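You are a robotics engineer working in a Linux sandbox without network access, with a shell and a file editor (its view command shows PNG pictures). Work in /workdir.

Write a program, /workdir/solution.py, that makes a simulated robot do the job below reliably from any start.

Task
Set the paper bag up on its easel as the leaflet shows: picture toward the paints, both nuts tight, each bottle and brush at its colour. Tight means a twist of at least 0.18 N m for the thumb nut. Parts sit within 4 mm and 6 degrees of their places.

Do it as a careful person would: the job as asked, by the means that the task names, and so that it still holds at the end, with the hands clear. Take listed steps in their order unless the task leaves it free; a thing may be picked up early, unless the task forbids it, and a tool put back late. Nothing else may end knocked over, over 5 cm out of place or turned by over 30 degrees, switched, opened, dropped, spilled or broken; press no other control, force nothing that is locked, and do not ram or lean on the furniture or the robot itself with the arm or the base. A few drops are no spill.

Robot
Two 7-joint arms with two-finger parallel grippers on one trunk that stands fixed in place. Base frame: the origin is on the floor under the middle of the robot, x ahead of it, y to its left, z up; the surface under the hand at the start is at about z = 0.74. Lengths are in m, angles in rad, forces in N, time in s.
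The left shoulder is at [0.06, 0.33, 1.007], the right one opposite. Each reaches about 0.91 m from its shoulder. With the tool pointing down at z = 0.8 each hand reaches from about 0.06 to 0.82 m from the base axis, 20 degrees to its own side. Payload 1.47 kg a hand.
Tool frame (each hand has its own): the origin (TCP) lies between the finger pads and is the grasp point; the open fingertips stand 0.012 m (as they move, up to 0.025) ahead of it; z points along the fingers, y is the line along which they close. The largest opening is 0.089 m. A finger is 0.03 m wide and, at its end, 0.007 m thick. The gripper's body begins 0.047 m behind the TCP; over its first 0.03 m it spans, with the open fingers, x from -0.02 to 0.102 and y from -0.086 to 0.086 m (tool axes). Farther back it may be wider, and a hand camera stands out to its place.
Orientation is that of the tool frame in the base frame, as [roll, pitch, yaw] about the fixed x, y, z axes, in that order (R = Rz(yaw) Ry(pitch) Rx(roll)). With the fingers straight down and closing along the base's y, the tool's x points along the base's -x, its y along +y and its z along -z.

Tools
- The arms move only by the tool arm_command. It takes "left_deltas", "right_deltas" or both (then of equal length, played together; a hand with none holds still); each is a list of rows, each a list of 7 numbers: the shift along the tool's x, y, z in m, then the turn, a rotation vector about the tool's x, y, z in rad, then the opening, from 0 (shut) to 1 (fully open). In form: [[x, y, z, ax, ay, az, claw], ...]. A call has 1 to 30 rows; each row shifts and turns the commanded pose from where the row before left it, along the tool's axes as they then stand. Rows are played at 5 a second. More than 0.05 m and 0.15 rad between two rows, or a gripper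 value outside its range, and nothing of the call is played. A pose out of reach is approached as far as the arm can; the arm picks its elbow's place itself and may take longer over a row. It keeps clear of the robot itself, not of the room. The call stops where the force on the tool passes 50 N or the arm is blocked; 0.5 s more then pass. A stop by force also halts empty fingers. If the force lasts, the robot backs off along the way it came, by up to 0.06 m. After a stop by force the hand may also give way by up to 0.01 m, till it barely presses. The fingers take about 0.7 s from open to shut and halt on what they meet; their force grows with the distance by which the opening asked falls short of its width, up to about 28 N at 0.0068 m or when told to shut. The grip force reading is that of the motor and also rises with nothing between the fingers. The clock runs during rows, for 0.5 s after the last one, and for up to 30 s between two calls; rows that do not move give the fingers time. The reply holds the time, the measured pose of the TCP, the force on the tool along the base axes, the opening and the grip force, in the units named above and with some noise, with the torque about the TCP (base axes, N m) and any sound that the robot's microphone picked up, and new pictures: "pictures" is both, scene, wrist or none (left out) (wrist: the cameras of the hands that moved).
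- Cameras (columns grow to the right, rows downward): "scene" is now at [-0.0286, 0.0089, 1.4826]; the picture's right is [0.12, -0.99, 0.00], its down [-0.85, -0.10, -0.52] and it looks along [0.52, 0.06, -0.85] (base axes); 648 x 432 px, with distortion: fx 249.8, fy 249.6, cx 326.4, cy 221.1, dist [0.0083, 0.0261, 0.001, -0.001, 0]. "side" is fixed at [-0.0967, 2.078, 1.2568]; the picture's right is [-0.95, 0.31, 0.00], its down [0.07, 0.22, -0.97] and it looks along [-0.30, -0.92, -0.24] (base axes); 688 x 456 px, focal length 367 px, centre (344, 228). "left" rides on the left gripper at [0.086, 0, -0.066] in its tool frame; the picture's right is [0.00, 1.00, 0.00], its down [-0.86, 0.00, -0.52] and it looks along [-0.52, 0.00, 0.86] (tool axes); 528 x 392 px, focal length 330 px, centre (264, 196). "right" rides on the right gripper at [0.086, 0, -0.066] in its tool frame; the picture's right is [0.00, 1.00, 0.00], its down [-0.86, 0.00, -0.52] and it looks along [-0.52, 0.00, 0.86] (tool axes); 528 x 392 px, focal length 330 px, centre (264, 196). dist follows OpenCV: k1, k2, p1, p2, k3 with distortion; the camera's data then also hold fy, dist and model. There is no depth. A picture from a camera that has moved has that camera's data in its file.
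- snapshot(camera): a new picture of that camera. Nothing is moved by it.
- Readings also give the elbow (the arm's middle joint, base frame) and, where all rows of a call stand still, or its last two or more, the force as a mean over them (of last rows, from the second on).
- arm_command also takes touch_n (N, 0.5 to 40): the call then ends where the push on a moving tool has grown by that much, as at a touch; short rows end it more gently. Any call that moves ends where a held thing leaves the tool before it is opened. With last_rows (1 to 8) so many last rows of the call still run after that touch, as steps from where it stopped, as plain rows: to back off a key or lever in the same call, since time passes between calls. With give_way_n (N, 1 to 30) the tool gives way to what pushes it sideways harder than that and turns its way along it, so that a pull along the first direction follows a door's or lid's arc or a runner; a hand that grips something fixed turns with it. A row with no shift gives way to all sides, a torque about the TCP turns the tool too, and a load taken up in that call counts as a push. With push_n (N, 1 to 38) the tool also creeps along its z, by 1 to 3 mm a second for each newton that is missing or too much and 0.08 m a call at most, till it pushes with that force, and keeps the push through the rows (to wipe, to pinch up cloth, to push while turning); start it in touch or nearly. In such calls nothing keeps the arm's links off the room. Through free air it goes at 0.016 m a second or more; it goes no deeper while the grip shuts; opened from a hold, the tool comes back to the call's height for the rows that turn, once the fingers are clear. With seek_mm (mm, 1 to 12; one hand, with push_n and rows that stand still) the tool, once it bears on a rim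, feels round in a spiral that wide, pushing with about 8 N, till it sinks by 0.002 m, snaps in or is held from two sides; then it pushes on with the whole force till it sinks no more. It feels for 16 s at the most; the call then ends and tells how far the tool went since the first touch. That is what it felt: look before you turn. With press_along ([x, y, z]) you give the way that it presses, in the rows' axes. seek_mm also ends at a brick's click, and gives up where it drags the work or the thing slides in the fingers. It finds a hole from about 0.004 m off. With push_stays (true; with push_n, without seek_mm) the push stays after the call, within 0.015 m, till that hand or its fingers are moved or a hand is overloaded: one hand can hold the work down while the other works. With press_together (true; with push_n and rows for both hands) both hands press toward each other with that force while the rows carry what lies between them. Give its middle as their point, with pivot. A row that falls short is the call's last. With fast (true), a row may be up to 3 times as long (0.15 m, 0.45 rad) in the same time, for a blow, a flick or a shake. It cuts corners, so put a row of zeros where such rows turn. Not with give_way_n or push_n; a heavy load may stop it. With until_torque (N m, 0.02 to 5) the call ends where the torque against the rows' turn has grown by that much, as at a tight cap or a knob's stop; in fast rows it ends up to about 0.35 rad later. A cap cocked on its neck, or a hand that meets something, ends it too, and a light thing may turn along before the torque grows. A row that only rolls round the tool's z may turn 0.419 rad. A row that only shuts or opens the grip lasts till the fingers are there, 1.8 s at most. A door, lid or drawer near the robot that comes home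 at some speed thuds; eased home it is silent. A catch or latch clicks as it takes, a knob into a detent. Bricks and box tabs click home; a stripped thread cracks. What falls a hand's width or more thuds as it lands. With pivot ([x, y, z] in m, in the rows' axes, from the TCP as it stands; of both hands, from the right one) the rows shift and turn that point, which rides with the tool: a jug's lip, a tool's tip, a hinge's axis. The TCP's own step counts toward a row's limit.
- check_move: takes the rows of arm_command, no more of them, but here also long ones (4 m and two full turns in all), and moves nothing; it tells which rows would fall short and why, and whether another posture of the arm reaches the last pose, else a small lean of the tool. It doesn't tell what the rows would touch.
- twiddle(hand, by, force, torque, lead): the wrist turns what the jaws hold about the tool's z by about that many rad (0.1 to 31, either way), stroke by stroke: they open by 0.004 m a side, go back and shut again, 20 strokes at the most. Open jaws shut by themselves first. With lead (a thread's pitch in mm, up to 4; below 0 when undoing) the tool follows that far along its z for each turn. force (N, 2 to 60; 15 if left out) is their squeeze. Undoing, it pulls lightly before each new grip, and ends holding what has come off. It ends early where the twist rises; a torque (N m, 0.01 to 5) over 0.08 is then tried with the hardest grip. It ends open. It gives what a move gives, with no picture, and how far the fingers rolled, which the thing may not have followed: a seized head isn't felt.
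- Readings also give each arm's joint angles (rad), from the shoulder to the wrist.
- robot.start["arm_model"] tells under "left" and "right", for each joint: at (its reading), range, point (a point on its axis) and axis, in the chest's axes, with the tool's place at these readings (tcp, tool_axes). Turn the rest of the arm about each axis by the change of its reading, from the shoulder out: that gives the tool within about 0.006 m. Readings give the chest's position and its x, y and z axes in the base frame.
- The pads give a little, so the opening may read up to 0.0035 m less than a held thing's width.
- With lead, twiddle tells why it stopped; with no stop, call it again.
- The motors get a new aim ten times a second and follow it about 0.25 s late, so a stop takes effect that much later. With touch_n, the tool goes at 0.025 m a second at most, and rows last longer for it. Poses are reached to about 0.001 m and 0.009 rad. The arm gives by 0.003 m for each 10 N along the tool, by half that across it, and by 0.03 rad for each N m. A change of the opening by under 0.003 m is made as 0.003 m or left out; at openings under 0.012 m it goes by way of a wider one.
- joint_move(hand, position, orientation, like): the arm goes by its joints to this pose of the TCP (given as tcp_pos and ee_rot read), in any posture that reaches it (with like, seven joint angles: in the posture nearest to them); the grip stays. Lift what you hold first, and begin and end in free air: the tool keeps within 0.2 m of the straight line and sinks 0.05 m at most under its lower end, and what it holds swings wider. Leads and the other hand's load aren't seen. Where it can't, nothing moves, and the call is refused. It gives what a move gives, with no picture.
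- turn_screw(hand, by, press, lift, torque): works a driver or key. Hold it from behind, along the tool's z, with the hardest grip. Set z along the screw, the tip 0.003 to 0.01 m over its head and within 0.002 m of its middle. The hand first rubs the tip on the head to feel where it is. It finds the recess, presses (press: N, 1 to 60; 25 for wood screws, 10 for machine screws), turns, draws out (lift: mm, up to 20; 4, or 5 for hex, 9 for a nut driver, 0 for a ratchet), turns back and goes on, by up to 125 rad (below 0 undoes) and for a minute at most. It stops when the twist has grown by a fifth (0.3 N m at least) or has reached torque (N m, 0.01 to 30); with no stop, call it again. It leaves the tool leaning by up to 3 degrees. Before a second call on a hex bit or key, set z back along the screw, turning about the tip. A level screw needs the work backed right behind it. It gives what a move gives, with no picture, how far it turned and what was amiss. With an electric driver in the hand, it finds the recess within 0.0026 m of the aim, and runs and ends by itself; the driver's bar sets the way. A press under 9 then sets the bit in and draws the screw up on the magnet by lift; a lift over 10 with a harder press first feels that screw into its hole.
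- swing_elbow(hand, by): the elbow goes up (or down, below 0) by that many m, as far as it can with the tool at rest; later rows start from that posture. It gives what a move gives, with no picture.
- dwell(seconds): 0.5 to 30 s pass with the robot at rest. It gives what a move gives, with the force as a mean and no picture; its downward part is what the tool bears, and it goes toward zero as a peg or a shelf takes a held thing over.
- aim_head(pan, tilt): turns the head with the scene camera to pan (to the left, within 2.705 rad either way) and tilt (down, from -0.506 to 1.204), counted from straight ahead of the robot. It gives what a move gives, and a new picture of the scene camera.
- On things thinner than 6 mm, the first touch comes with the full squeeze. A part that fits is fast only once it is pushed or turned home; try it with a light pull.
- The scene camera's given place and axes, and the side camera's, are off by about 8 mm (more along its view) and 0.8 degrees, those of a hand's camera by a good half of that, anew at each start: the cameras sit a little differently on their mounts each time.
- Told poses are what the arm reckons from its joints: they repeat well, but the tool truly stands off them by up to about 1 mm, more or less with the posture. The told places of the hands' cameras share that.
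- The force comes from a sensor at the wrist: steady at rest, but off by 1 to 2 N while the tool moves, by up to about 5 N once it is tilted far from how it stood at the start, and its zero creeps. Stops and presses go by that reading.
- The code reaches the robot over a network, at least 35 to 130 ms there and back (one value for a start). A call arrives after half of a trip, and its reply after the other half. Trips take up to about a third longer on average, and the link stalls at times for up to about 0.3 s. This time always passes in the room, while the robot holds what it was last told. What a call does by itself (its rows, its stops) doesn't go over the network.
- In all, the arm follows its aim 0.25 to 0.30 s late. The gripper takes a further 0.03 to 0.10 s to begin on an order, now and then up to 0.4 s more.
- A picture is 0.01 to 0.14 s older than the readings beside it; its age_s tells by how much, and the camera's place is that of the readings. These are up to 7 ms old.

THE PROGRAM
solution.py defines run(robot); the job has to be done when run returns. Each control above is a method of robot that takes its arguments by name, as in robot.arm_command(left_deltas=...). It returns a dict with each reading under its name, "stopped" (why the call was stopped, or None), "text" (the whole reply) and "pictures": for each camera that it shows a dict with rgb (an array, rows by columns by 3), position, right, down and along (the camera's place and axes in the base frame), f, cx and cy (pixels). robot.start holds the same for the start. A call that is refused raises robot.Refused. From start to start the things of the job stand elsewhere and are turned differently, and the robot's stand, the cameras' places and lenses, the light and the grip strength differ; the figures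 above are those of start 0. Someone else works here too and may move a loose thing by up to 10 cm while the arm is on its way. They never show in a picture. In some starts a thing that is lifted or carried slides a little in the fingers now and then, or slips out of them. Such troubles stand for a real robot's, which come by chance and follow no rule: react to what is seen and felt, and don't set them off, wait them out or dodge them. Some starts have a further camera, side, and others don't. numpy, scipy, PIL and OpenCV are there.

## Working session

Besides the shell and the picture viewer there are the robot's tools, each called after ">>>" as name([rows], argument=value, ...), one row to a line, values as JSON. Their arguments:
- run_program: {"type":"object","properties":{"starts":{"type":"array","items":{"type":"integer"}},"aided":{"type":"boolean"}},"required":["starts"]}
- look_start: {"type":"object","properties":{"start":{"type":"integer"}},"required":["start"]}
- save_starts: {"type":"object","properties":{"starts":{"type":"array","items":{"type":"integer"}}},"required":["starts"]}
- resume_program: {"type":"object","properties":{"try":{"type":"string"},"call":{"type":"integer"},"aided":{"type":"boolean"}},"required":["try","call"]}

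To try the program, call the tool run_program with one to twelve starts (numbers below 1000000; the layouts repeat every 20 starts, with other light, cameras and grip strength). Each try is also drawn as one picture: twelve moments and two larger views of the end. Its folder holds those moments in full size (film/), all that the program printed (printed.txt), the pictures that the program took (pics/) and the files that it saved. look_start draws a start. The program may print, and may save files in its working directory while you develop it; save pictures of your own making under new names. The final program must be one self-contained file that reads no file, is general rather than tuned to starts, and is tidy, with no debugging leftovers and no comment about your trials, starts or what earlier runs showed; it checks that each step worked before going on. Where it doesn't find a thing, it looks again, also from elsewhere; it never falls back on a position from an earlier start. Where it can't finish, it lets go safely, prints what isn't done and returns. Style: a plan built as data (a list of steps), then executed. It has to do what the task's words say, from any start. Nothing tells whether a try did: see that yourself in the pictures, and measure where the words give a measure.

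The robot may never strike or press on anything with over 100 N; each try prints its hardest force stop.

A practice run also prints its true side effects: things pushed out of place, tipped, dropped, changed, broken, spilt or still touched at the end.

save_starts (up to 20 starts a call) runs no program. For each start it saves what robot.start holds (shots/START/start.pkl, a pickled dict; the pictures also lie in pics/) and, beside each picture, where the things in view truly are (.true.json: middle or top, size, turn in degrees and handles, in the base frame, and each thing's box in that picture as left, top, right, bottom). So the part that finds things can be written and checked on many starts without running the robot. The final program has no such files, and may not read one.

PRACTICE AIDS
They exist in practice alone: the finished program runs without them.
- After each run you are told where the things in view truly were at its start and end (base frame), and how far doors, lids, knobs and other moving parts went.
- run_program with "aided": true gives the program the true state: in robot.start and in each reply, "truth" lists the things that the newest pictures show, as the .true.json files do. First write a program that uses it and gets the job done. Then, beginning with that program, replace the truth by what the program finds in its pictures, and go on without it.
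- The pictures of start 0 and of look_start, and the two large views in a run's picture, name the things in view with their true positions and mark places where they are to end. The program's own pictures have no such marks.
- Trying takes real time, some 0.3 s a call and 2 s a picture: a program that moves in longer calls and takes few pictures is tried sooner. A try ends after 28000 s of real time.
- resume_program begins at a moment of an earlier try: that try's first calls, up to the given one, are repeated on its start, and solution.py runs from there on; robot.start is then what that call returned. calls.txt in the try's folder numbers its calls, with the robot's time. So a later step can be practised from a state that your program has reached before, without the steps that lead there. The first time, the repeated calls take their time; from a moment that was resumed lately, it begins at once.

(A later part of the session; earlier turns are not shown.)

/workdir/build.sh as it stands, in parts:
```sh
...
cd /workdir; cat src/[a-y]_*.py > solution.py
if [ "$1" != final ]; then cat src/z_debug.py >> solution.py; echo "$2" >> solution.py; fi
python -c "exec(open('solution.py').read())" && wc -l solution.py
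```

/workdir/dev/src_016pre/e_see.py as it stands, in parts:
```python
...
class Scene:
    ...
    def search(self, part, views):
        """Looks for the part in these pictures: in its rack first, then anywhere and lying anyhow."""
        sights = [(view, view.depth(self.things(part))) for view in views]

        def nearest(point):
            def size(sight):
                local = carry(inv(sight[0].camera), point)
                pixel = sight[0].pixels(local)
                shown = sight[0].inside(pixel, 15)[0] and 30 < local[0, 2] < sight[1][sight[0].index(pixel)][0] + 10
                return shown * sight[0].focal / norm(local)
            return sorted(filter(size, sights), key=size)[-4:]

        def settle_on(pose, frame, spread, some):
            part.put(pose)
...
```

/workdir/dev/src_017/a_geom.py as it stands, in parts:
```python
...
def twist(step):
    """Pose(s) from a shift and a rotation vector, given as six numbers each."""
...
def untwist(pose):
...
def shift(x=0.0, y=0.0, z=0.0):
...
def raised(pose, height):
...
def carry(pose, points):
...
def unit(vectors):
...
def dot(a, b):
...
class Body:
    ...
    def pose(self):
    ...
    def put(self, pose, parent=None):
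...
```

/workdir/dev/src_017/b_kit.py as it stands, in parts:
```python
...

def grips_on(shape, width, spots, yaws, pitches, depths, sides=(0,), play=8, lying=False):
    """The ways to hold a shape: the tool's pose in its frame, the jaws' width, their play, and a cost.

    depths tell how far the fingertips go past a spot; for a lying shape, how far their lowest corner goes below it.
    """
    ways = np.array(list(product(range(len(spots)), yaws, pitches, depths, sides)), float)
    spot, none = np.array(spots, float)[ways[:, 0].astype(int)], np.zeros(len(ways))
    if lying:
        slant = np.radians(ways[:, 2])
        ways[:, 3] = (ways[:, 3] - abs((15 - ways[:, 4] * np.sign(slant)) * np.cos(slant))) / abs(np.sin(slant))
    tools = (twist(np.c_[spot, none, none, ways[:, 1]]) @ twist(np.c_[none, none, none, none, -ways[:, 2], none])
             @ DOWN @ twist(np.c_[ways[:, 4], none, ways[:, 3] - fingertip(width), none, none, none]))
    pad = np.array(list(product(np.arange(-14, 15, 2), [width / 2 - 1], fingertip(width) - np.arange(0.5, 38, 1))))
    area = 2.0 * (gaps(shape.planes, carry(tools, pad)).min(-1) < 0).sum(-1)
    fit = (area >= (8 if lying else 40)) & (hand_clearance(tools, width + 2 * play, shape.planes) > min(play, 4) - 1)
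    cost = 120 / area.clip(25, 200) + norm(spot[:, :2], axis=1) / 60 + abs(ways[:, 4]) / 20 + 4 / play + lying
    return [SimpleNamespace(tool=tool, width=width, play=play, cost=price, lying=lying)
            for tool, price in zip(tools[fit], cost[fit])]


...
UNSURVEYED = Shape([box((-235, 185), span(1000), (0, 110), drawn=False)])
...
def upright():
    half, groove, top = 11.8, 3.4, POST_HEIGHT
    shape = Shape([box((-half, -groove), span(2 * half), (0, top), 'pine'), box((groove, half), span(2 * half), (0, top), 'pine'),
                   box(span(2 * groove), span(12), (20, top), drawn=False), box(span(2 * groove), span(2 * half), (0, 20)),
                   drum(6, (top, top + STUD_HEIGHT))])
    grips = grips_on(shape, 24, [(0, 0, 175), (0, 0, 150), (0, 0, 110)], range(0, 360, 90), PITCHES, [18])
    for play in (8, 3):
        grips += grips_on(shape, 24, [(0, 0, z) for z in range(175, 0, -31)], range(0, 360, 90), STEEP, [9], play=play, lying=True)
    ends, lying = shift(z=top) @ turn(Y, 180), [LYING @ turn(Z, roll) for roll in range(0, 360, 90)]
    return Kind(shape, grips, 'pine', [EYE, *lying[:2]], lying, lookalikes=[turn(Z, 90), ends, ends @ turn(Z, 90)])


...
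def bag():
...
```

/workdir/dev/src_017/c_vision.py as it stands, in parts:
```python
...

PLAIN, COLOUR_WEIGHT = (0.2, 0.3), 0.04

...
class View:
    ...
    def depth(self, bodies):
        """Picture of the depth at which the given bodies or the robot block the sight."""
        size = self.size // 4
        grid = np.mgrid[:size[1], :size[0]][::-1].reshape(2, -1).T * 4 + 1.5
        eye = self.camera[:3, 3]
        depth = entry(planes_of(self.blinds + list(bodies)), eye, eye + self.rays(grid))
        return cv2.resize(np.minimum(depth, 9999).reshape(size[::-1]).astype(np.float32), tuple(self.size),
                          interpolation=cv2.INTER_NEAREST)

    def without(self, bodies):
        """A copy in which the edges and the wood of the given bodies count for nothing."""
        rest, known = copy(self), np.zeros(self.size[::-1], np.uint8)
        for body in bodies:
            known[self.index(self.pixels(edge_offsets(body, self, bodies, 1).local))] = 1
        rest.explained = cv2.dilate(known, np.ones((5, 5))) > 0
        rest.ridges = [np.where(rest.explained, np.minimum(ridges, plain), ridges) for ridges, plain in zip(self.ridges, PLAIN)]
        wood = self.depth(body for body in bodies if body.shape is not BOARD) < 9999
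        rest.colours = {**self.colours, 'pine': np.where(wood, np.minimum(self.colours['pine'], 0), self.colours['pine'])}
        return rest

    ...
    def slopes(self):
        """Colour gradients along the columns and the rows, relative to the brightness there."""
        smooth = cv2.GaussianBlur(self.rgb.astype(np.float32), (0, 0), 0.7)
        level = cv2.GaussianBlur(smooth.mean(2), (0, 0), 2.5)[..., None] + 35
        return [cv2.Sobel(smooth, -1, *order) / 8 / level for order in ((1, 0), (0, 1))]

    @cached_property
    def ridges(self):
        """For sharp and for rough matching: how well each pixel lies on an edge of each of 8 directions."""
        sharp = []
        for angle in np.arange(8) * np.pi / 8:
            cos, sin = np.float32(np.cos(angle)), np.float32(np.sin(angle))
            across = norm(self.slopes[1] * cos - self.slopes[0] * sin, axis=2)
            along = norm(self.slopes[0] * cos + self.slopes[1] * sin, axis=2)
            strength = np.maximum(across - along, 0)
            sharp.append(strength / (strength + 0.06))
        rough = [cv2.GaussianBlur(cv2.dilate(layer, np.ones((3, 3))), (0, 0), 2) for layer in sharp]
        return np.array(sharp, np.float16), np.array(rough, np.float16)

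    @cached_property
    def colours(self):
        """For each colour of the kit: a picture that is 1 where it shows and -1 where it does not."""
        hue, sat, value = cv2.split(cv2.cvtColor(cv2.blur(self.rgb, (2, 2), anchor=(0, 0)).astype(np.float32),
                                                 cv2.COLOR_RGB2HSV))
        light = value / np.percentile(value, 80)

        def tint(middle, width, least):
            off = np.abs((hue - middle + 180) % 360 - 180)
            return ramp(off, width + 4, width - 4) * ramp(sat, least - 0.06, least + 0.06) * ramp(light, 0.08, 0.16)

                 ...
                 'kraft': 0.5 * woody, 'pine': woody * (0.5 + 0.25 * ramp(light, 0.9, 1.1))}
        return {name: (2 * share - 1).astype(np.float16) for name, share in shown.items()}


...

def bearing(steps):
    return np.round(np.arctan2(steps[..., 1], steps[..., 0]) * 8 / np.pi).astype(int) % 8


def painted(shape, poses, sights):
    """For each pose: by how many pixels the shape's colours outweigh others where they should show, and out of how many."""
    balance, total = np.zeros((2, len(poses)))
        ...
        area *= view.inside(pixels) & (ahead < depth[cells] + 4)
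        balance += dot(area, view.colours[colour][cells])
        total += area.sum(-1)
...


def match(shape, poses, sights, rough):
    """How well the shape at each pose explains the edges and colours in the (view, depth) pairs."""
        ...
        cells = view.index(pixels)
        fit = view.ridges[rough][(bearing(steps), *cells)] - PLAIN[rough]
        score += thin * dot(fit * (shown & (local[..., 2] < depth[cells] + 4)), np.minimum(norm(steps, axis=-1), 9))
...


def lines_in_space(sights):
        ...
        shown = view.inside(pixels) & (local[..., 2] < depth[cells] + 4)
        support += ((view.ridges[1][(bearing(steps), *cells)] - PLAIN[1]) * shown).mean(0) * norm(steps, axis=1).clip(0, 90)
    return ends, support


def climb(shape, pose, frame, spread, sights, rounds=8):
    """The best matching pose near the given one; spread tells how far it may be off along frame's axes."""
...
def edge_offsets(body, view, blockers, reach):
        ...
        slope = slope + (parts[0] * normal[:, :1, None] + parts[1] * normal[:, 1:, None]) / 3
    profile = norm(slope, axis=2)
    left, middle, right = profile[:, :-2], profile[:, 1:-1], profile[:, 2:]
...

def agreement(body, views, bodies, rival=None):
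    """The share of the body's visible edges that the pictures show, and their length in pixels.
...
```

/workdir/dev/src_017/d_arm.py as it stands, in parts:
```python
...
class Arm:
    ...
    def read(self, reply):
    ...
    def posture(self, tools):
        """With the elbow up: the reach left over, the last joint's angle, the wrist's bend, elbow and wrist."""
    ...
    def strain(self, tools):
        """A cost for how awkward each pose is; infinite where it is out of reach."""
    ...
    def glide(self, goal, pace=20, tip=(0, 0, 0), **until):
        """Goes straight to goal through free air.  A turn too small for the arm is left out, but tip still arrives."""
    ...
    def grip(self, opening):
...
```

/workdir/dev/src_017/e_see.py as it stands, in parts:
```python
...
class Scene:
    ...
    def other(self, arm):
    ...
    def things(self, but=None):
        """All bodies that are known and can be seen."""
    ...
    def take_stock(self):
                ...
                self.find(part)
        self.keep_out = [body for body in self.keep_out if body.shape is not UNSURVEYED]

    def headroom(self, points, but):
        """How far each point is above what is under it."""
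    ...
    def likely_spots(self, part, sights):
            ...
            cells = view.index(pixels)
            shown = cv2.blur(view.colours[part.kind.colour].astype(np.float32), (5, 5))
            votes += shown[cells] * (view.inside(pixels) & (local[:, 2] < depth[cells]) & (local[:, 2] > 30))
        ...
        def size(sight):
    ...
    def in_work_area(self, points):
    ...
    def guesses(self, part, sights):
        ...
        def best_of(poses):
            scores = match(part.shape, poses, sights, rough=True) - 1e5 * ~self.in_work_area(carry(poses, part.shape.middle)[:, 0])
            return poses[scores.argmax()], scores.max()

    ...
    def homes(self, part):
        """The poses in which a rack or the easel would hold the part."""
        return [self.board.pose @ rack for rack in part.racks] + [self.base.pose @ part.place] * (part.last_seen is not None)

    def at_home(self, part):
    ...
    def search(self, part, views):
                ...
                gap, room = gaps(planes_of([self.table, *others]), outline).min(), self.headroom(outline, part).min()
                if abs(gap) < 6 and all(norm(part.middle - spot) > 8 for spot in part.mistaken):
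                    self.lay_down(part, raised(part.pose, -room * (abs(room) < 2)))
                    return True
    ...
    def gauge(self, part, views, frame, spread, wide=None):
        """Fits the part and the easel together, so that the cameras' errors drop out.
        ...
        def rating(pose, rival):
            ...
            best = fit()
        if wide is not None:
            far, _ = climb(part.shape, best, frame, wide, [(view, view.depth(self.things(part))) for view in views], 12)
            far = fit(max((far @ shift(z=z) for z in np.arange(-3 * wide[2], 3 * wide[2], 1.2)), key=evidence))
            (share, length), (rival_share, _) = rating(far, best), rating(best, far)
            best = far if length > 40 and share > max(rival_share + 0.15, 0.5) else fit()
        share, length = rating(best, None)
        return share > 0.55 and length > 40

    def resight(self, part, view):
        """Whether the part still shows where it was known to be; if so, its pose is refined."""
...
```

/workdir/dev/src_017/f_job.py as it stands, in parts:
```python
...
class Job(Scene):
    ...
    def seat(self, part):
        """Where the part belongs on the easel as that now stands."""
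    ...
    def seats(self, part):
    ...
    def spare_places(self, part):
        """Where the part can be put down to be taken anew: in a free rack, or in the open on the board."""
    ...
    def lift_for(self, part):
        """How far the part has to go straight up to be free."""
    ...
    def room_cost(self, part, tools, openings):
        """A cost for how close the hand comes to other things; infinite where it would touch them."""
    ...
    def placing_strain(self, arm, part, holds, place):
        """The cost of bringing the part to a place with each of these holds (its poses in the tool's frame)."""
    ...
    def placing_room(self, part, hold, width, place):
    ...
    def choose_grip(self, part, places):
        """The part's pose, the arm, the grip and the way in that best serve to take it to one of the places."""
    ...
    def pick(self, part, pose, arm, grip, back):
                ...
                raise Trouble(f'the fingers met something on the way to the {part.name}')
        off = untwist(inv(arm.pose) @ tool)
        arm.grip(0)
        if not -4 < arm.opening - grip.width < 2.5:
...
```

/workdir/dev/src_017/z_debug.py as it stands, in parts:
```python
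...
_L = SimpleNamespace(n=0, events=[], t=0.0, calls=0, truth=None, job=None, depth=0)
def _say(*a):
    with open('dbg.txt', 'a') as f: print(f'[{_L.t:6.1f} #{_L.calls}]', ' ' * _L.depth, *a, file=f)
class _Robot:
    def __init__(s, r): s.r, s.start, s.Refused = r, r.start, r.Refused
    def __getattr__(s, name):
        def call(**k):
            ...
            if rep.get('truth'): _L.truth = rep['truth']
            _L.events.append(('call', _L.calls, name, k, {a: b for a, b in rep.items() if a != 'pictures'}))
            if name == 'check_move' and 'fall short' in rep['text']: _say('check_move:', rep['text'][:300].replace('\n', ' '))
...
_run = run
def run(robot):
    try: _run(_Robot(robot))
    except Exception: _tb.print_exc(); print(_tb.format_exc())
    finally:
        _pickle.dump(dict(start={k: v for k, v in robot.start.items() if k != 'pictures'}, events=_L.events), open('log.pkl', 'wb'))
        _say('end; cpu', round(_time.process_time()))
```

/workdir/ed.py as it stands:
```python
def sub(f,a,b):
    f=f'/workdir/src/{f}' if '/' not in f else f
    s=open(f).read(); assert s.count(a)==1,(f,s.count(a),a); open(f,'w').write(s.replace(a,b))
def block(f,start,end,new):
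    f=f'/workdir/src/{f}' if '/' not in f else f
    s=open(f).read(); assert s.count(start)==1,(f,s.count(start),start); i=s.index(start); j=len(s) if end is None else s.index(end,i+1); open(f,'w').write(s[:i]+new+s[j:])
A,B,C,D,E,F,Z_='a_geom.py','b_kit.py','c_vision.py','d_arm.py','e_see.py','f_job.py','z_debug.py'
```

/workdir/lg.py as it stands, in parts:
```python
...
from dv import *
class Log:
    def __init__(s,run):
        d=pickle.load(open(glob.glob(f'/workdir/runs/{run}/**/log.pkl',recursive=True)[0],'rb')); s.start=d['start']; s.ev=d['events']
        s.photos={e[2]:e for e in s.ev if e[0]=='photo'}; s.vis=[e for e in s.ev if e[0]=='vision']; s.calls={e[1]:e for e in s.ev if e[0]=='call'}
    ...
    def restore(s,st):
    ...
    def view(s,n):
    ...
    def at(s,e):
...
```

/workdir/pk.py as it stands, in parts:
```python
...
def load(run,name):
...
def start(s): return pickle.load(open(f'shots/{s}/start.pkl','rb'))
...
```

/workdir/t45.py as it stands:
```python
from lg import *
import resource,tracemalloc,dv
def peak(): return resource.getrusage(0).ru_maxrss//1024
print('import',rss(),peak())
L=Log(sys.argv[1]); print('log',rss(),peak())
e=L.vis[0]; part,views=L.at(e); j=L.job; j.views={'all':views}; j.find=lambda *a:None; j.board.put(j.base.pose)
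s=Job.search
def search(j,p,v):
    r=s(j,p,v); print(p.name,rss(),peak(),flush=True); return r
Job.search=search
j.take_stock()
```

View /workdir/v/a.png

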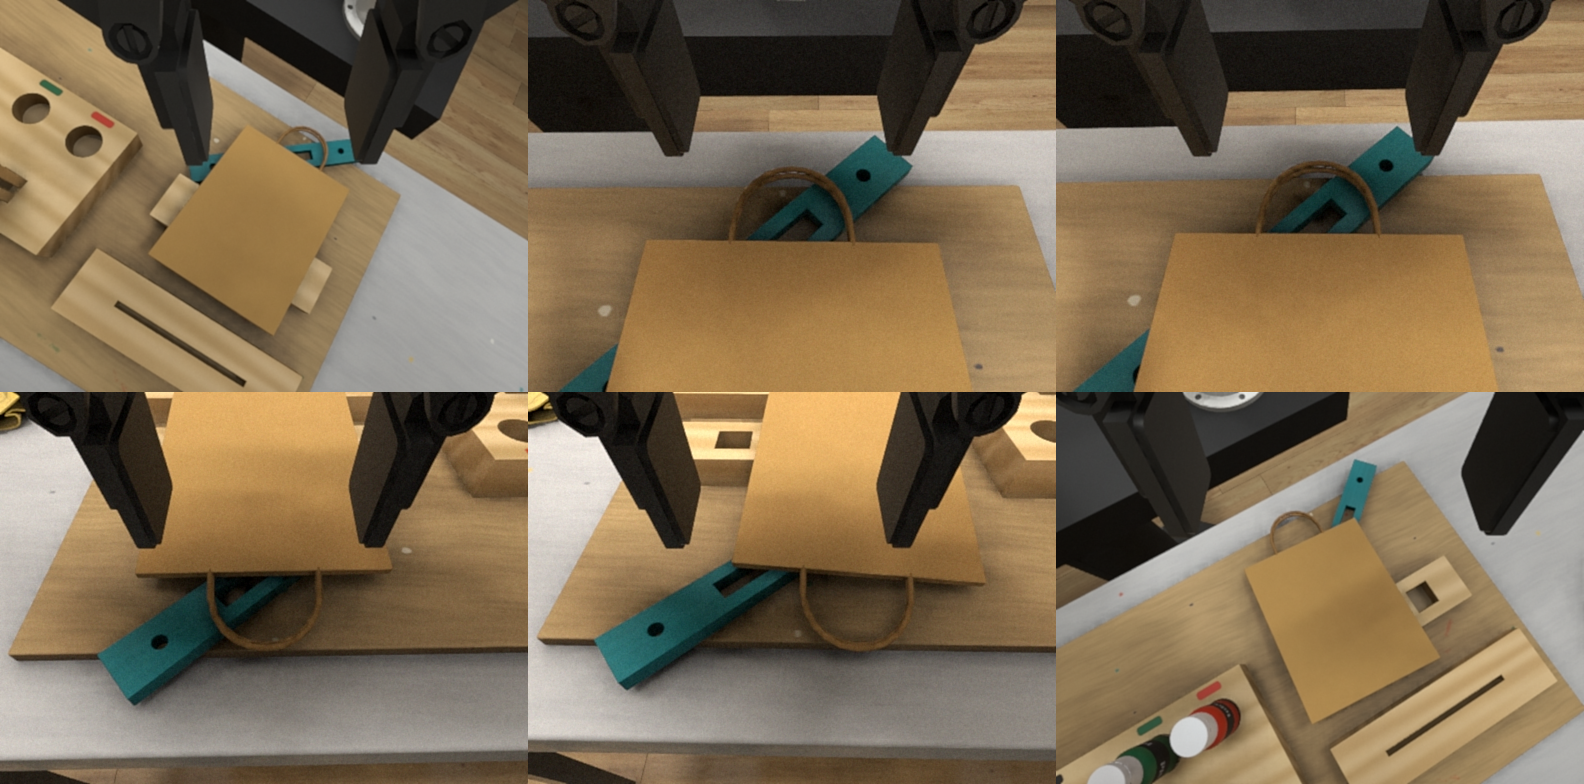

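```bash
cd /workdir && grep -A3 -E "pick bag .* 18[0-9]\.\]" runs/01[0-6]*/dbg.txt | grep -v gauge | cut -c1-200 | head -40; echo; grep -h "slipped" runs/01[0-7]*/printed.txt | sed 's/.*: the //' | sort | uniq -c; echo; grep -B1 -E "left the tool" runs/01[0-57]*/dbg.txt | grep -v "^--" | cut -c1-150 | head -70
```

```text
      3 bag slipped out of the fingers
      4 bar slipped out of the fingers
      2 black brush slipped out of the fingers
      1 blue brush slipped out of the fingers
      2 green bottle slipped out of the fingers
      4 left nut slipped out of the fingers
      5 left upright slipped out of the fingers
      3 red bottle slipped out of the fingers
      1 right nut slipped out of the fingers
      2 right upright slipped out of the fingers

runs/015_start103/dbg.txt-[ 151.2 #88]    resight -> True left upright [24] [-35.7 325.    4.3  -0.    0.    0.3] err [-0.3  0.6  0.3] true tilt 0 yaw
runs/015_start103/dbg.txt:[ 160.7 #93]       stop: stopped in row 7 (left hand): the held thing left the tool; the commanded pose is now the measured 
runs/015_start103/dbg.txt-[ 160.7 #93]   find left upright
runs/015_start103/dbg.txt:[ 165.6 #95]       stop: stopped in row 21 (left hand): the held thing left the tool; the commanded pose is now the measured
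runs/015_start107/dbg.txt-[ 322.0 #190]    lower_into left nut right tilt 20 cam [0.8 0.5 0.3] slack 40 roll -2 bend 57 final True at [ 34.94  73.68 2
runs/015_start107/dbg.txt:[ 325.2 #192]        stop: stopped in row 14 (right hand): the held thing left the tool; the commanded pose is now the measu
runs/015_start107/dbg.txt-[ 539.7 #315]   lower_into red bottle right tilt 10 cam [0.9 0.5 0.2] slack 68 roll 3 bend 52 final True at [-35. 100.  10. 
runs/015_start107/dbg.txt:[ 541.6 #317]       stop: stopped in row 7 (right hand): the held thing left the tool; the commanded pose is now the measure
runs/015_start112/dbg.txt-[ 330.2 #209]    lower_into left nut right tilt 10 cam [ 0.  -1.  -0.2] slack 74 roll 129 bend 68 final True at [ 34.83  73.
runs/015_start112/dbg.txt:[ 331.6 #211]        stop: stopped in row 4 (right hand): the held thing left the tool; the commanded pose is now the measur
runs/017_start148/dbg.txt-[1436.6 #720]  lower_into black brush right tilt 10 cam [-0.9  0.5 -0.2] slack 163 roll -117 bend 47 final True at [-35. -55
runs/017_start148/dbg.txt:[1440.3 #722]      stop: stopped in row 14 (right hand): the held thing left the tool; the commanded pose is now the measure
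runs/017_start157/dbg.txt-[ 210.3 #129]  lower_into bag left tilt 10 cam [-0.   1.  -0.2] slack 173 roll 114 bend 57 final True at [35.09  0.08 30.   
runs/017_start157/dbg.txt:[ 214.1 #131]      stop: stopped in row 15 (left hand): the held thing left the tool; the commanded pose is now the measured
runs/017_start157/dbg.txt-[ 263.4 #151]   resight -> True bag [37] [ 23.5 280.2  32.8  -0.8 -95.7  -1.1] err [-0.   0.2  0.2] true tilt 96 yaw -91.0 c
runs/017_start157/dbg.txt:[ 271.4 #156]      stop: stopped in row 3 (right hand): the held thing left the tool; the commanded pose is now the measured
runs/017_start158/dbg.txt-[ 279.1 #160]  lower_into bar left tilt 0 cam [ 0.  1. -0.] slack 82 roll 113 bend 73 final True at [ 35.     0.24 201.     
runs/017_start158/dbg.txt:[ 281.5 #162]      stop: stopped in row 7 (left hand): the held thing left the tool; the commanded pose is now the measured 
runs/017_start158/dbg.txt-[ 361.4 #203]  lower_into bar left tilt 0 cam [0. 1. 0.] slack 80 roll 113 bend 73 final True at [ 35.     0.24 201.     0.0
runs/017_start158/dbg.txt:[ 363.9 #205]      stop: stopped in row 8 (left hand): the held thing left the tool; the commanded pose is now the measured 
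runs/017_start159/dbg.txt-[ 293.0 #163]   resight -> True bar [44] [-98.8 306.6  -0.   -0.    0.  -13.3] err [ 0.2  1.  -0.1] true tilt 0 yaw 77.0 cpu
runs/017_start159/dbg.txt:[ 303.2 #168]      stop: stopped in row 7 (left hand): the held thing left the tool; the commanded pose is now the measured 
```

```bash
cd /workdir && cat > e2.py <<'EOF'
from ed import *
# memory
sub(C,"""        rest.ridges = [np.where(rest.explained, np.minimum(ridges, plain), ridges) for ridges, plain in zip(self.ridges, PLAIN)]
""","""        rest.ridges = self.ridges
""")
sub(C,"""        return cv2.resize(np.minimum(depth, 9999).reshape(size[::-1]).astype(np.float32), tuple(self.size),
""","""        return cv2.resize(np.minimum(depth, 9999).reshape(size[::-1]).astype(np.int16), tuple(self.size),
""")
sub(C,'''        """Colour gradients along the columns and the rows, relative to the brightness there."""''','''        """Colour gradients along the columns and the rows, in FINE parts of the brightness there."""''')
sub(C,"""        return [cv2.Sobel(smooth, -1, *order) / 8 / level for order in ((1, 0), (0, 1))]
""","""        return [np.int16(FINE * cv2.Sobel(smooth, -1, *order) / 8 / level) for order in ((1, 0), (0, 1))]
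""")
sub(C,"PLAIN, COLOUR_WEIGHT = (0.2, 0.3), 0.04","PLAIN, COLOUR_WEIGHT, FINE = (0.2, 0.3), 0.04, 8000")
sub(C,'''how well each pixel lies on an edge of each of 8 directions."""''','''how well each pixel lies on an edge of each of 8 directions, up to 255."""''')
sub(C,"""            sharp.append(strength / (strength + 0.06))
""","""            sharp.append(np.uint8(255 * strength / (strength + 0.06 * FINE) + 0.5))
""")
sub(C,"""        return np.array(sharp, np.float16), np.array(rough, np.float16)
""","""        return np.array(sharp), np.array(rough)

    def edginess(self, cells, steps, rough):
        \"\"\"How much better than plain ground these cells lie on unexplained edges along these steps.\"\"\"
        bearings = np.round(np.arctan2(steps[..., 1], steps[..., 0]) * 8 / np.pi).astype(int) % 8
        return np.minimum(self.ridges[rough][(bearings, *cells)] / 255 - PLAIN[rough], ~self.explained[cells])
""")
sub(C,"""def bearing(steps):
    return np.round(np.arctan2(steps[..., 1], steps[..., 0]) * 8 / np.pi).astype(int) % 8


""","")
sub(C,"fit = view.ridges[rough][(bearing(steps), *cells)] - PLAIN[rough]","fit = view.edginess(cells, steps, rough)")
sub(C,"((view.ridges[1][(bearing(steps), *cells)] - PLAIN[1]) * shown)","(view.edginess(cells, steps, rough=True) * shown)")
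sub(C,"a picture that is 1 where it shows and -1 where it does not","a picture that is 100 where it shows and -100 where it does not")
sub(C,"(2 * share - 1).astype(np.float16)","np.int8(200 * share - 100)")
sub(C,"balance += dot(area, view.colours[colour][cells])","balance += dot(area, view.colours[colour][cells] / 100)")
sub(C,"profile = norm(slope, axis=2)","profile = norm(slope, axis=2) / FINE")
sub(E,"cv2.blur(view.colours[part.kind.colour].astype(np.float32), (5, 5))","cv2.blur(view.colours[part.kind.colour] / 100, (5, 5))")
sub(E,"""            scores = match(part.shape, poses, sights, rough=True) - 1e5 * ~self.in_work_area(carry(poses, part.shape.middle)[:, 0])
""","""            scores = np.concatenate([match(part.shape, some, sights, rough=True) for some in np.array_split(poses, 4)])
            scores -= 1e5 * ~self.in_work_area(carry(poses, part.shape.middle)[:, 0])
""")
sub(E,"""        self.keep_out = [body for body in self.keep_out if body.shape is not UNSURVEYED]
""","""        self.keep_out = [body for body in self.keep_out if body.shape is not UNSURVEYED]
        self.views.clear()
""")
sub(Z_,"_L.events.append(","_log(") if False else None
s=open(Z_).read()
s=s.replace("_L.events.append(","_log(").replace("class _Robot:","def _log(e):\n    with open('log.pkl', 'ab') as f: _pickle.dump(e, f)\nclass _Robot:")
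s=s.replace("    try: _run(_Robot(robot))","    _log({k: v for k, v in robot.start.items() if k != 'pictures'})\n    try: _run(_Robot(robot))")
s=s.replace("        _pickle.dump(dict(start={k: v for k, v in robot.start.items() if k != 'pictures'}, events=_L.events), open('log.pkl', 'wb'))\n","")
s=s.replace("_say('end; cpu', round(_time.process_time()))","_say('end; cpu', round(_time.process_time()), 'rss', __import__('resource').getrusage(0).ru_maxrss // 1024)")
s=s.replace("print(_tb.format_exc())","print(_tb.format_exc()[-300:])").replace("_tb.print_exc(); ","_say(_tb.format_exc()); ")
open(Z_,'w').write(s)
s=open('lg.py').read()
s=s.replace("d=pickle.load(open(glob.glob(f'/workdir/runs/{run}/**/log.pkl',recursive=True)[0],'rb')); s.start","d=load(glob.glob(f'/workdir/runs/{run}/**/log.pkl',recursive=True)[0]); s.start")
s=s.replace("class Log:","""def load(path):
    f=open(path,'rb'); d=pickle.load(f)
    if 'events' in d: return d
    ev=[]
    try:
        while 1: ev.append(pickle.load(f))
    except Exception: return dict(start=d,events=ev)
class Log:""")
open('lg.py','w').write(s)
EOF
PYTHONPATH=. python e2.py; grep -n "ridges\|slopes\|colours" src/*.py | cut -c1-170; python t45.py 017_start143
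```

```text
src/c_vision.py:58:        rest.ridges = self.ridges
src/c_vision.py:60:        rest.colours = {**self.colours, 'pine': np.where(wood, np.minimum(self.colours['pine'], 0), self.colours['pine'])}
src/c_vision.py:76:    def slopes(self):
src/c_vision.py:83:    def ridges(self):
src/c_vision.py:88:            across = norm(self.slopes[1] * cos - self.slopes[0] * sin, axis=2)
src/c_vision.py:89:            along = norm(self.slopes[0] * cos + self.slopes[1] * sin, axis=2)
src/c_vision.py:98:        return np.minimum(self.ridges[rough][(bearings, *cells)] / 255 - PLAIN[rough], ~self.explained[cells])
src/c_vision.py:101:    def colours(self):
src/c_vision.py:132:    """For each pose: by how many pixels the shape's colours outweigh others where they should show, and out of how many."""
src/c_vision.py:141:        balance += dot(area, view.colours[colour][cells] / 100)
src/c_vision.py:147:    """How well the shape at each pose explains the edges and colours in the (view, depth) pairs."""
src/c_vision.py:211:        parts = [cv2.remap(layer, spots.astype(np.float32), None, cv2.INTER_CUBIC) for layer in view.slopes]
src/c_vision.py:253:        slopes, offsets, weights = [], [], []
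src/c_vision.py:264:            slopes.append(slope)
src/c_vision.py:267:        slope, offset, weight = np.vstack(slopes), np.concatenate(offsets), np.concatenate(weights)
src/e_see.py:215:            shown = cv2.blur(view.colours[part.kind.colour] / 100, (5, 5))
import 81 82
log 147 208
right upright 293 316
left upright 293 316
bag 293 316
black brush 293 316
blue brush 293 316
bar 313 342
left nut 313 342
right nut 313 342
red bottle 341 342
green bottle 341 342Traceback (most recent call last):
  File "/workdir/e2.py", line 47, in <module>
    s=open(Z_).read()
      ~~~~^^^^
FileNotFoundError: [Errno 2] No such file or directory: 'z_debug.py'
```

```bash
cd /workdir && cat ed.py && cat > e3.py <<'EOF'
Z_='src/z_debug.py'
s=open(Z_).read()
s=s.replace("_L.events.append(","_log(").replace("class _Robot:","def _log(e):\n    with open('log.pkl', 'ab') as f: _pickle.dump(e, f)\nclass _Robot:")
s=s.replace("    try: _run(_Robot(robot))","    _log({k: v for k, v in robot.start.items() if k != 'pictures'})\n    try: _run(_Robot(robot))")
s=s.replace("        _pickle.dump(dict(start={k: v for k, v in robot.start.items() if k != 'pictures'}, events=_L.events), open('log.pkl', 'wb'))\n","")
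s=s.replace("_say('end; cpu', round(_time.process_time()))","_say('end; cpu', round(_time.process_time()), 'rss', __import__('resource').getrusage(0).ru_maxrss // 1024)")
s=s.replace("print(_tb.format_exc())","print(_tb.format_exc()[-200:])").replace("_tb.print_exc(); ","_say(_tb.format_exc()); ")
open(Z_,'w').write(s)
s=open('lg.py').read()
s=s.replace("d=pickle.load(open(glob.glob(f'/workdir/runs/{run}/**/log.pkl',recursive=True)[0],'rb')); s.start","d=load(glob.glob(f'/workdir/runs/{run}/**/log.pkl',recursive=True)[0]); s.start")
s=s.replace("class Log:","""def load(path):
    f=open(path,'rb'); d=pickle.load(f)
    if 'events' in d: return d
    ev=[]
    try:
        while 1: ev.append(pickle.load(f))
    except Exception: return dict(start=d,events=ev)
class Log:""")
open('lg.py','w').write(s)
EOF
python e3.py; cat > t49.py <<'EOF'
"""share and colour ratio at the gauge verdicts, and for a displaced part"""
from lg import *
def stats(j,p,views):
    sh,ln=agreement(p,views,j.things()); (b,),(a,)=painted(p.shape,p.pose[None],[(v,v.depth(j.things(p))) for v in views]); return sh,b/max(a,1),a
for run in sys.argv[1:]:
    L=Log(run); rng=np.random.default_rng(1)
    for e in L.vis:
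        if e[2]!='gauge': continue
        args=L.at(e); p,views=args[:2]; j=L.job
        if isinstance(p.parent,Arm) or len(args)<5: continue
        j.gauge(*args); s=stats(j,p,views)
        args=L.at(e); d=unit(rng.normal(size=3)*[1,1,0])*rng.uniform(18,40); p.put(shift(*d)@p.pose,p.parent); args[2]=shift(*d)@args[2]; j.gauge(*args); t=stats(j,p,views)
        print(run[-3:],p.name.replace(' ','_'),[v.n for v in views],*np.round(s,2),'| off',round(norm(d)),*np.round(t,2),flush=True); L.cache.clear()
EOF
(python t49.py 017_start148 017_start140 017_start143 > /tmp/o1 &  python t49.py 017_start158 017_start159 017_start157 > /tmp/o2; wait); cat /tmp/o1 /tmp/o2 | tr -d ',' | awk '{s=$(NF-8); t=$(NF-2); if (s<0.66 || t>0.42) print}'; cat /tmp/o1 /tmp/o2 | wc -l
```

```text
def sub(f,a,b):
    f=f'/workdir/src/{f}' if '/' not in f else f
    s=open(f).read(); assert s.count(a)==1,(f,s.count(a),a); open(f,'w').write(s.replace(a,b))
def block(f,start,end,new):
    f=f'/workdir/src/{f}' if '/' not in f else f
    s=open(f).read(); assert s.count(start)==1,(f,s.count(start),start); i=s.index(start); j=len(s) if end is None else s.index(end,i+1); open(f,'w').write(s[:i]+new+s[j:])
A,B,C,D,E,F,Z_='a_geom.py','b_kit.py','c_vision.py','d_arm.py','e_see.py','f_job.py','z_debug.py'
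148 right_upright [17] 0.82 -0.04 10894.82 | off 39 0.5 -0.0 10386.6
148 bag [33] 0.91 -0.25 1.15 | off 24 0.72 -0.21 79.92
148 bag [39 40] 0.81 0.11 6875.56 | off 40 0.47 -0.5 6666.28
148 bar [41] 0.83 0.91 15862.41 | off 24 0.73 0.73 15744.67
148 left_nut [49] 0.74 0.32 2531.63 | off 19 0.74 0.32 2541.26
148 right_nut [61] 0.52 0.44 1784.78 | off 21 0.32 -1.0 1452.83
148 right_nut [118] 0.83 0.68 2357.93 | off 22 0.81 0.79 2366.61
148 black_brush [157] 0.54 0.52 3286.52 | off 36 0.25 -0.83 1374.23
140 right_upright [16] 0.74 0.02 2797.53 | off 39 0.51 0.05 3154.2
140 left_upright [24] 0.81 -0.04 4744.65 | off 30 0.6 0.23 4410.8
140 bag [32] 0.85 -0.59 161.93 | off 24 0.68 -0.46 44.75
140 bag [38 39] 0.81 0.1 5137.29 | off 40 0.5 -0.52 5267.52
140 bar [40] 0.92 0.92 16579.4 | off 24 0.91 0.91 16609.3
140 left_nut [48] 0.83 0.64 2676.1 | off 19 0.81 0.63 2644.5
140 left_nut [56 57] 0.78 0.2 4111.29 | off 32 0.5 -1.0 944.78
140 left_nut [59] 0.87 0.35 3146.08 | off 36 0.6 -1.0 451.81
140 right_nut [60] 0.64 0.65 3352.66 | off 21 0.4 -0.6 3017.37
140 right_nut [68 69] 0.77 0.08 3388.02 | off 22 0.62 -0.56 1044.64
140 red_bottle [72] 0.71 0.83 9530.18 | off 24 0.72 0.81 9565.95
140 blue_brush [100] 0.75 0.38 2762.01 | off 26 0.72 -0.8 15.72
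140 right_upright [101 102] 0.65 -0.04 7550.0 | off 27 0.31 0.0 978.4
140 left_upright [101 102] 0.75 -0.05 8087.17 | off 20 0.6 -0.1 8771.5
140 right_nut [101 102] 0.0 0.0 0.0 | off 24 0.0 0.0 0.0
140 blue_brush [101 102] 0.79 0.18 2090.34 | off 24 0.47 -0.64 1989.49
143 left_upright [24] 0.83 0.0 5277.89 | off 30 0.58 0.23 5066.08
143 bag [32] 0.93 -0.32 33.31 | off 24 0.53 0.0 0.0
143 bag [38 39] 0.85 0.24 5231.92 | off 40 0.56 -0.41 5342.02
143 bar [40] 0.93 0.97 15987.95 | off 24 0.51 0.27 7187.06
143 bar [45] 0.87 0.92 17997.7 | off 32 0.75 0.75 17901.45
143 bar [51 52] 0.85 0.9 23992.49 | off 19 0.67 0.75 23038.53
143 left_nut [63 64] 0.9 0.65 3651.26 | off 36 0.5 -0.93 4650.7
143 right_nut [67] 0.6 0.73 2512.87 | off 22 0.71 0.67 2559.59
143 red_bottle [79] 0.9 0.87 6096.66 | off 36 0.9 1.0 5257.21
143 black_brush [101 102] 0.83 0.6 4821.26 | off 36 0.57 -0.8 5754.88
143 blue_brush [103] 0.8 -0.12 1319.2 | off 26 0.59 -1.0 601.55
143 bar [111 112] 0.85 0.86 4809.34 | off 40 0.58 0.9 1519.62
143 black_brush [111 112] 0.87 0.57 1903.16 | off 24 0.55 -0.38 1813.71
158 left_upright [24] 0.84 0.0 5105.09 | off 30 0.52 0.11 5515.43
158 bag [32] 0.84 0.0 0.0 | off 24 0.68 0.0 14.24
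158 bag [38 39] 0.86 0.08 4667.85 | off 40 0.53 -0.52 4671.74
158 bar [40] 0.87 0.89 17764.92 | off 24 0.76 0.82 18241.0
158 bar [43] 0.95 0.91 16112.77 | off 32 0.61 0.26 9619.74
158 bar [48] 0.87 0.89 17683.82 | off 19 0.88 0.9 17735.81
158 bar [51] 0.87 0.84 17822.07 | off 32 0.68 0.85 15044.0
158 bar [57 58] 0.78 0.81 22249.92 | off 36 0.6 -0.53 23458.33
158 left_nut [59] 0.86 0.38 2704.79 | off 21 0.82 0.33 2664.16
158 blue_brush [109] 0.8 -0.36 1119.9 | off 20 0.75 -0.22 1092.5
158 bag [117 118] 0.77 0.04 6202.09 | off 24 0.55 -0.27 5815.27
158 bar [117 118] 0.72 0.62 5130.9 | off 26 0.55 0.47 6833.46
158 right_nut [117 118] 0.46 -0.45 365.23 | off 28 0.39 -0.86 1227.51
159 left_upright [28] 0.85 0.0 3128.85 | off 30 0.55 0.12 2312.85
159 bag [36] 0.93 -0.35 13.82 | off 24 0.7 -0.42 1.56
159 bag [42 43] 0.81 0.02 4708.27 | off 40 0.56 -0.56 5051.77
159 bar [44] 0.87 0.91 14995.22 | off 24 0.7 0.77 16149.65
159 bar [47] 0.91 0.92 15279.41 | off 32 0.8 0.9 15119.75
159 bar [53 54] 0.86 0.91 21223.91 | off 19 0.68 0.74 22259.84
159 right_nut [67] 0.88 0.65 2757.14 | off 22 0.83 0.63 2806.86
159 bar [115 116] 0.73 0.78 5072.65 | off 40 0.61 0.85 1323.6
159 black_brush [115 116] 0.78 0.42 1879.6 | off 24 0.5 -0.43 1791.5
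157 left_upright [24] 0.79 0.0 4688.5 | off 30 0.51 0.14 4469.01
157 bag [32] 0.63 0.0 18.96 | off 24 0.67 0.0 224.22
157 bag [37] 0.77 0.0 34952.36 | off 40 0.43 0.0 34914.43
157 bag [42] 0.75 0.0 42771.5 | off 24 0.64 0.0 51209.03
157 bag [43] 0.74 0.0 28855.99 | off 32 0.7 0.0 26872.25
157 bag [44] 0.3 -0.07 26104.47 | off 19 0.3 -0.06 32703.37
157 black_brush [69 70] 0.79 0.39 1841.29 | off 26 0.59 -0.26 1389.4
157 bag [75] 0.55 0.0 14.44 | off 20 0.5 0.0 0.0
157 bag [92] 0.63 -0.05 238.84 | off 32 0.26 -0.33 2225.31
180
```

```bash
cd /workdir && cat > e4.py <<'EOF'
from ed import *
sub(E,"""        share, length = rating(best, None)
        return share > 0.55 and length > 40
""","""        share, length = rating(best, None)
        (balance,), (area,) = painted(part.shape, best[None], sights)
        return share + 0.25 * balance / (area + 300) > 0.55 and length > 40
""")
sub(E,"""        if wide is not None:
            far, _ = climb(part.shape, best, frame, wide, [(view, view.depth(self.things(part))) for view in views], 12)
""","""        sights = [(view, view.depth(self.things(part))) for view in views]
        if wide is not None:
            far, _ = climb(part.shape, best, frame, wide, sights, 12)
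""")
sub(E,"""        return [self.board.pose @ rack for rack in part.racks] + [self.base.pose @ part.place] * (part.last_seen is not None)
""","""        seat = self.base.pose @ part.place
        nearby = part.last_seen is not None and norm((part.last_seen - seat[:3, 3])[:2]) < 60
        return [self.board.pose @ rack for rack in part.racks] + [seat] * bool(nearby)
""")
sub(E,"""                if abs(gap) < 6 and all(norm(part.middle - spot) > 8 for spot in part.mistaken):
""","""                twin = any(other.shape is part.shape and norm(other.middle - part.middle) < 13 for other in others)
                if abs(gap) < 6 and not twin and sum(norm(part.middle - spot) < 8 for spot in part.mistaken) < 2:
""")
sub(B,'''def grips_on(shape, width, spots, yaws, pitches, depths, sides=(0,), play=8, lying=False):''','''def grips_on(shape, width, spots, yaws, pitches, depths, sides=(0,), play=8, lying=False, feel=0):''')
sub(B,'''how far their lowest corner goes below it.
''','''how far their lowest corner goes below it.
    feel tells how much further they go on by touch, where there is room.
''')
sub(B,"cost=price, lying=lying)","cost=price, lying=lying, feel=feel)")
sub(B,"""    for play in (8, 3):
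        grips += grips_on(shape, 59, [(0, 0, 188)], (0, 180), (-90, -82, 82, 90), [1], play=play, lying=True)
""","""    grips += grips_on(shape, 59, [(0, 0, 188)], (0, 180), (-90, -82, 82, 90), [-1], play=3, lying=True, feel=10)
""")
sub(F,"""        off = untwist(inv(arm.pose) @ tool)
""","""        if grip.feel:
            arm.glide(tool @ shift(z=grip.feel), 1.2, touch_n=2)
        off = untwist(inv(arm.pose) @ tool)
""")
EOF
PYTHONPATH=. python e4.py && python - <<'EOF'
from dv import *
for g in bag().grips:
    if g.lying: print(untwist(g.tool), g.cost)
EOF
cat > t50.py <<'EOF'
"""why is no grip found: run, photo, part"""
from lg import *
L=Log(sys.argv[1]); j=L.restore(L.photos[int(sys.argv[2])][5]); p=j.parts[sys.argv[3]]
if len(sys.argv)>4: p.put(j.base.pose@twist(eval(sys.argv[4])))
for places in (j.seats(p),j.spare_places(p)):
    r=j.choose_grip(p,places); print(len(places),r and (r[1].side,untwist(r[2].tool)))
for arm in j.arms:
    for g in p.kind.grips:
        if g.lying:
            t=p.pose@g.tool; at=arm.posture(t)
            print(arm.side,untwist(g.tool).round(),'strain',np.round([arm.strain(t),arm.strain(raised(t,j.lift_for(p)))],1),f'slack {at.slack:.0f} bend {at.bend:.0f} roll {at.roll:.0f}','room',j.room_cost(p,t[None],[g.width+2*g.play,g.width]),'place',np.round([j.placing_strain(arm,p,inv(g.tool)[None],pl)[0]+j.placing_room(p,inv(g.tool),g.width,pl) for pl in j.spare_places(p)[:2]],1))
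EOF
python t50.py 017_start157 88 bag "[16.3,234.9,36.7,-3.3,-97.8,-3.8]"
```

```text
[ 22.14   0.   188.    -0.   -90.    -0.  ] 5.333333333333333
[-22.14   0.   188.     0.    90.     0.  ] 7.133333333333333
[-22.14   0.   188.   127.28  -0.   127.28] 7.133333333333333
[  22.14   -0.    188.   -127.28    0.    127.28] 5.333333333333333
1 ()
6 ('right', array([ 22.14,   0.  , 188.  ,  -0.  , -90.  ,  -0.  ]))
left [ 22.   0. 188.  -0. -90.  -0.] strain [inf inf] slack 509 bend 17 roll -173 room [3.93] place [inf inf]
left [-22.   0. 188.   0.  90.   0.] strain [inf inf] slack 46 bend -172 roll -115 room [inf] place [inf inf]
left [-22.   0. 188. 127.  -0. 127.] strain [inf inf] slack 46 bend -172 roll 65 room [inf] place [inf inf]
left [  22.   -0.  188. -127.    0.  127.] strain [inf 1.4] slack 509 bend 17 roll 7 room [3.93] place [inf inf]
right [ 22.   0. 188.  -0. -90.  -0.] strain [1.5 1.5] slack 65 bend 53 roll -100 room [3.93] place [inf 7.8]
right [-22.   0. 188.   0.  90.   0.] strain [inf inf] slack -152 bend 148 roll -79 room [inf] place [7.8 inf]
right [-22.   0. 188. 127.  -0. 127.] strain [inf inf] slack -152 bend 148 roll 101 room [inf] place [7.8 inf]
right [  22.   -0.  188. -127.    0.  127.] strain [1.5 1.5] slack 65 bend 53 roll 80 room [3.93] place [inf 7.8]
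```

```bash
cd /workdir && sed -i 's/(0, 180), (-90, -82, 82, 90), \[-1\]/(0, 180), (-90, 90), [-1]/' src/b_kit.py && ./build.sh dev "only('upright','bag'); drop_some(['bag'],['bag']); TIME_CAP = 800" && timeout 600 python t27.py 0 2>&1 | tail -3; sed -n 1,30p t27.py | cut -c1-220
```

```text
2093 solution.py
    mont(ims,3,'v/s%s.png'%sys.argv[2][-1],labels=['']*len(ims))
                           ~~~~~~~~^^^
IndexError: list index out of range
"""offline search after drops: run:first-photo[,photos...]:part"""
from lg import *
from t8 import W
def truth_for(L,views,p):
    key=[w for k,w in W.items() if p.name.endswith(k)][0]; c={tuple(t['centre']):t for v in views for t in v.truth or [] if key in t['name']}
    known=[q.middle for q in L.job.parts.values() if q is not p and q.local is not None and q.shape is p.shape]
    c=[t for t in c.values() if all(norm(np.array(t['centre'])*1000-m)>8 for m in known)]
    return c[-1] if c else None
def one(L,e,verbose=False):
    p,views=L.at(e); j=L.job; p.mistaken=[]; t0=time.process_time(); t=truth_for(L,views,p)
    def er(pose): return f"{(carry(pose,p.shape.middle)[0]-np.array(t['centre'])*1000).round(1)} tilt {angle_between(pose[:3,2],Z):.0f}/{t['tilt']}" if t else 'no truth'
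    from t31 import spy
    undo=spy(j,lambda p:er(p.pose)) if verbose else lambda:0
    ok=j.search(p,views); undo()
    print(L.name,[v.n for v in views],p.name,er(p.pose) if ok else 'NOT FOUND'+(' (visible)' if t else ''),f'{time.process_time()-t0:.0f}s',flush=True)
    return p,views,ok
if __name__=='__main__':
    ims=[]
    for a in sys.argv[2:]:
        run,ns=a.split(':'); L=Log(run); L.name=run; seen=set()
        for e in L.vis:
            if e[2]=='search' and e[1]>52:
                last=e[3][1][1][-1][1]
                if last not in seen and (ns=='*' or str(last) in ns.split(',')):
                    seen.add(last); p,views,ok=one(L,e,int(sys.argv[1])); ims.append(cv2.resize(overlay(views[-1],L.job.things(),rot=False),None,fx=.5,fy=.5,interpolation=cv2.INTER_AREA))
    mont(ims,3,'v/s%s.png'%sys.argv[2][-1],labels=['']*len(ims))
```

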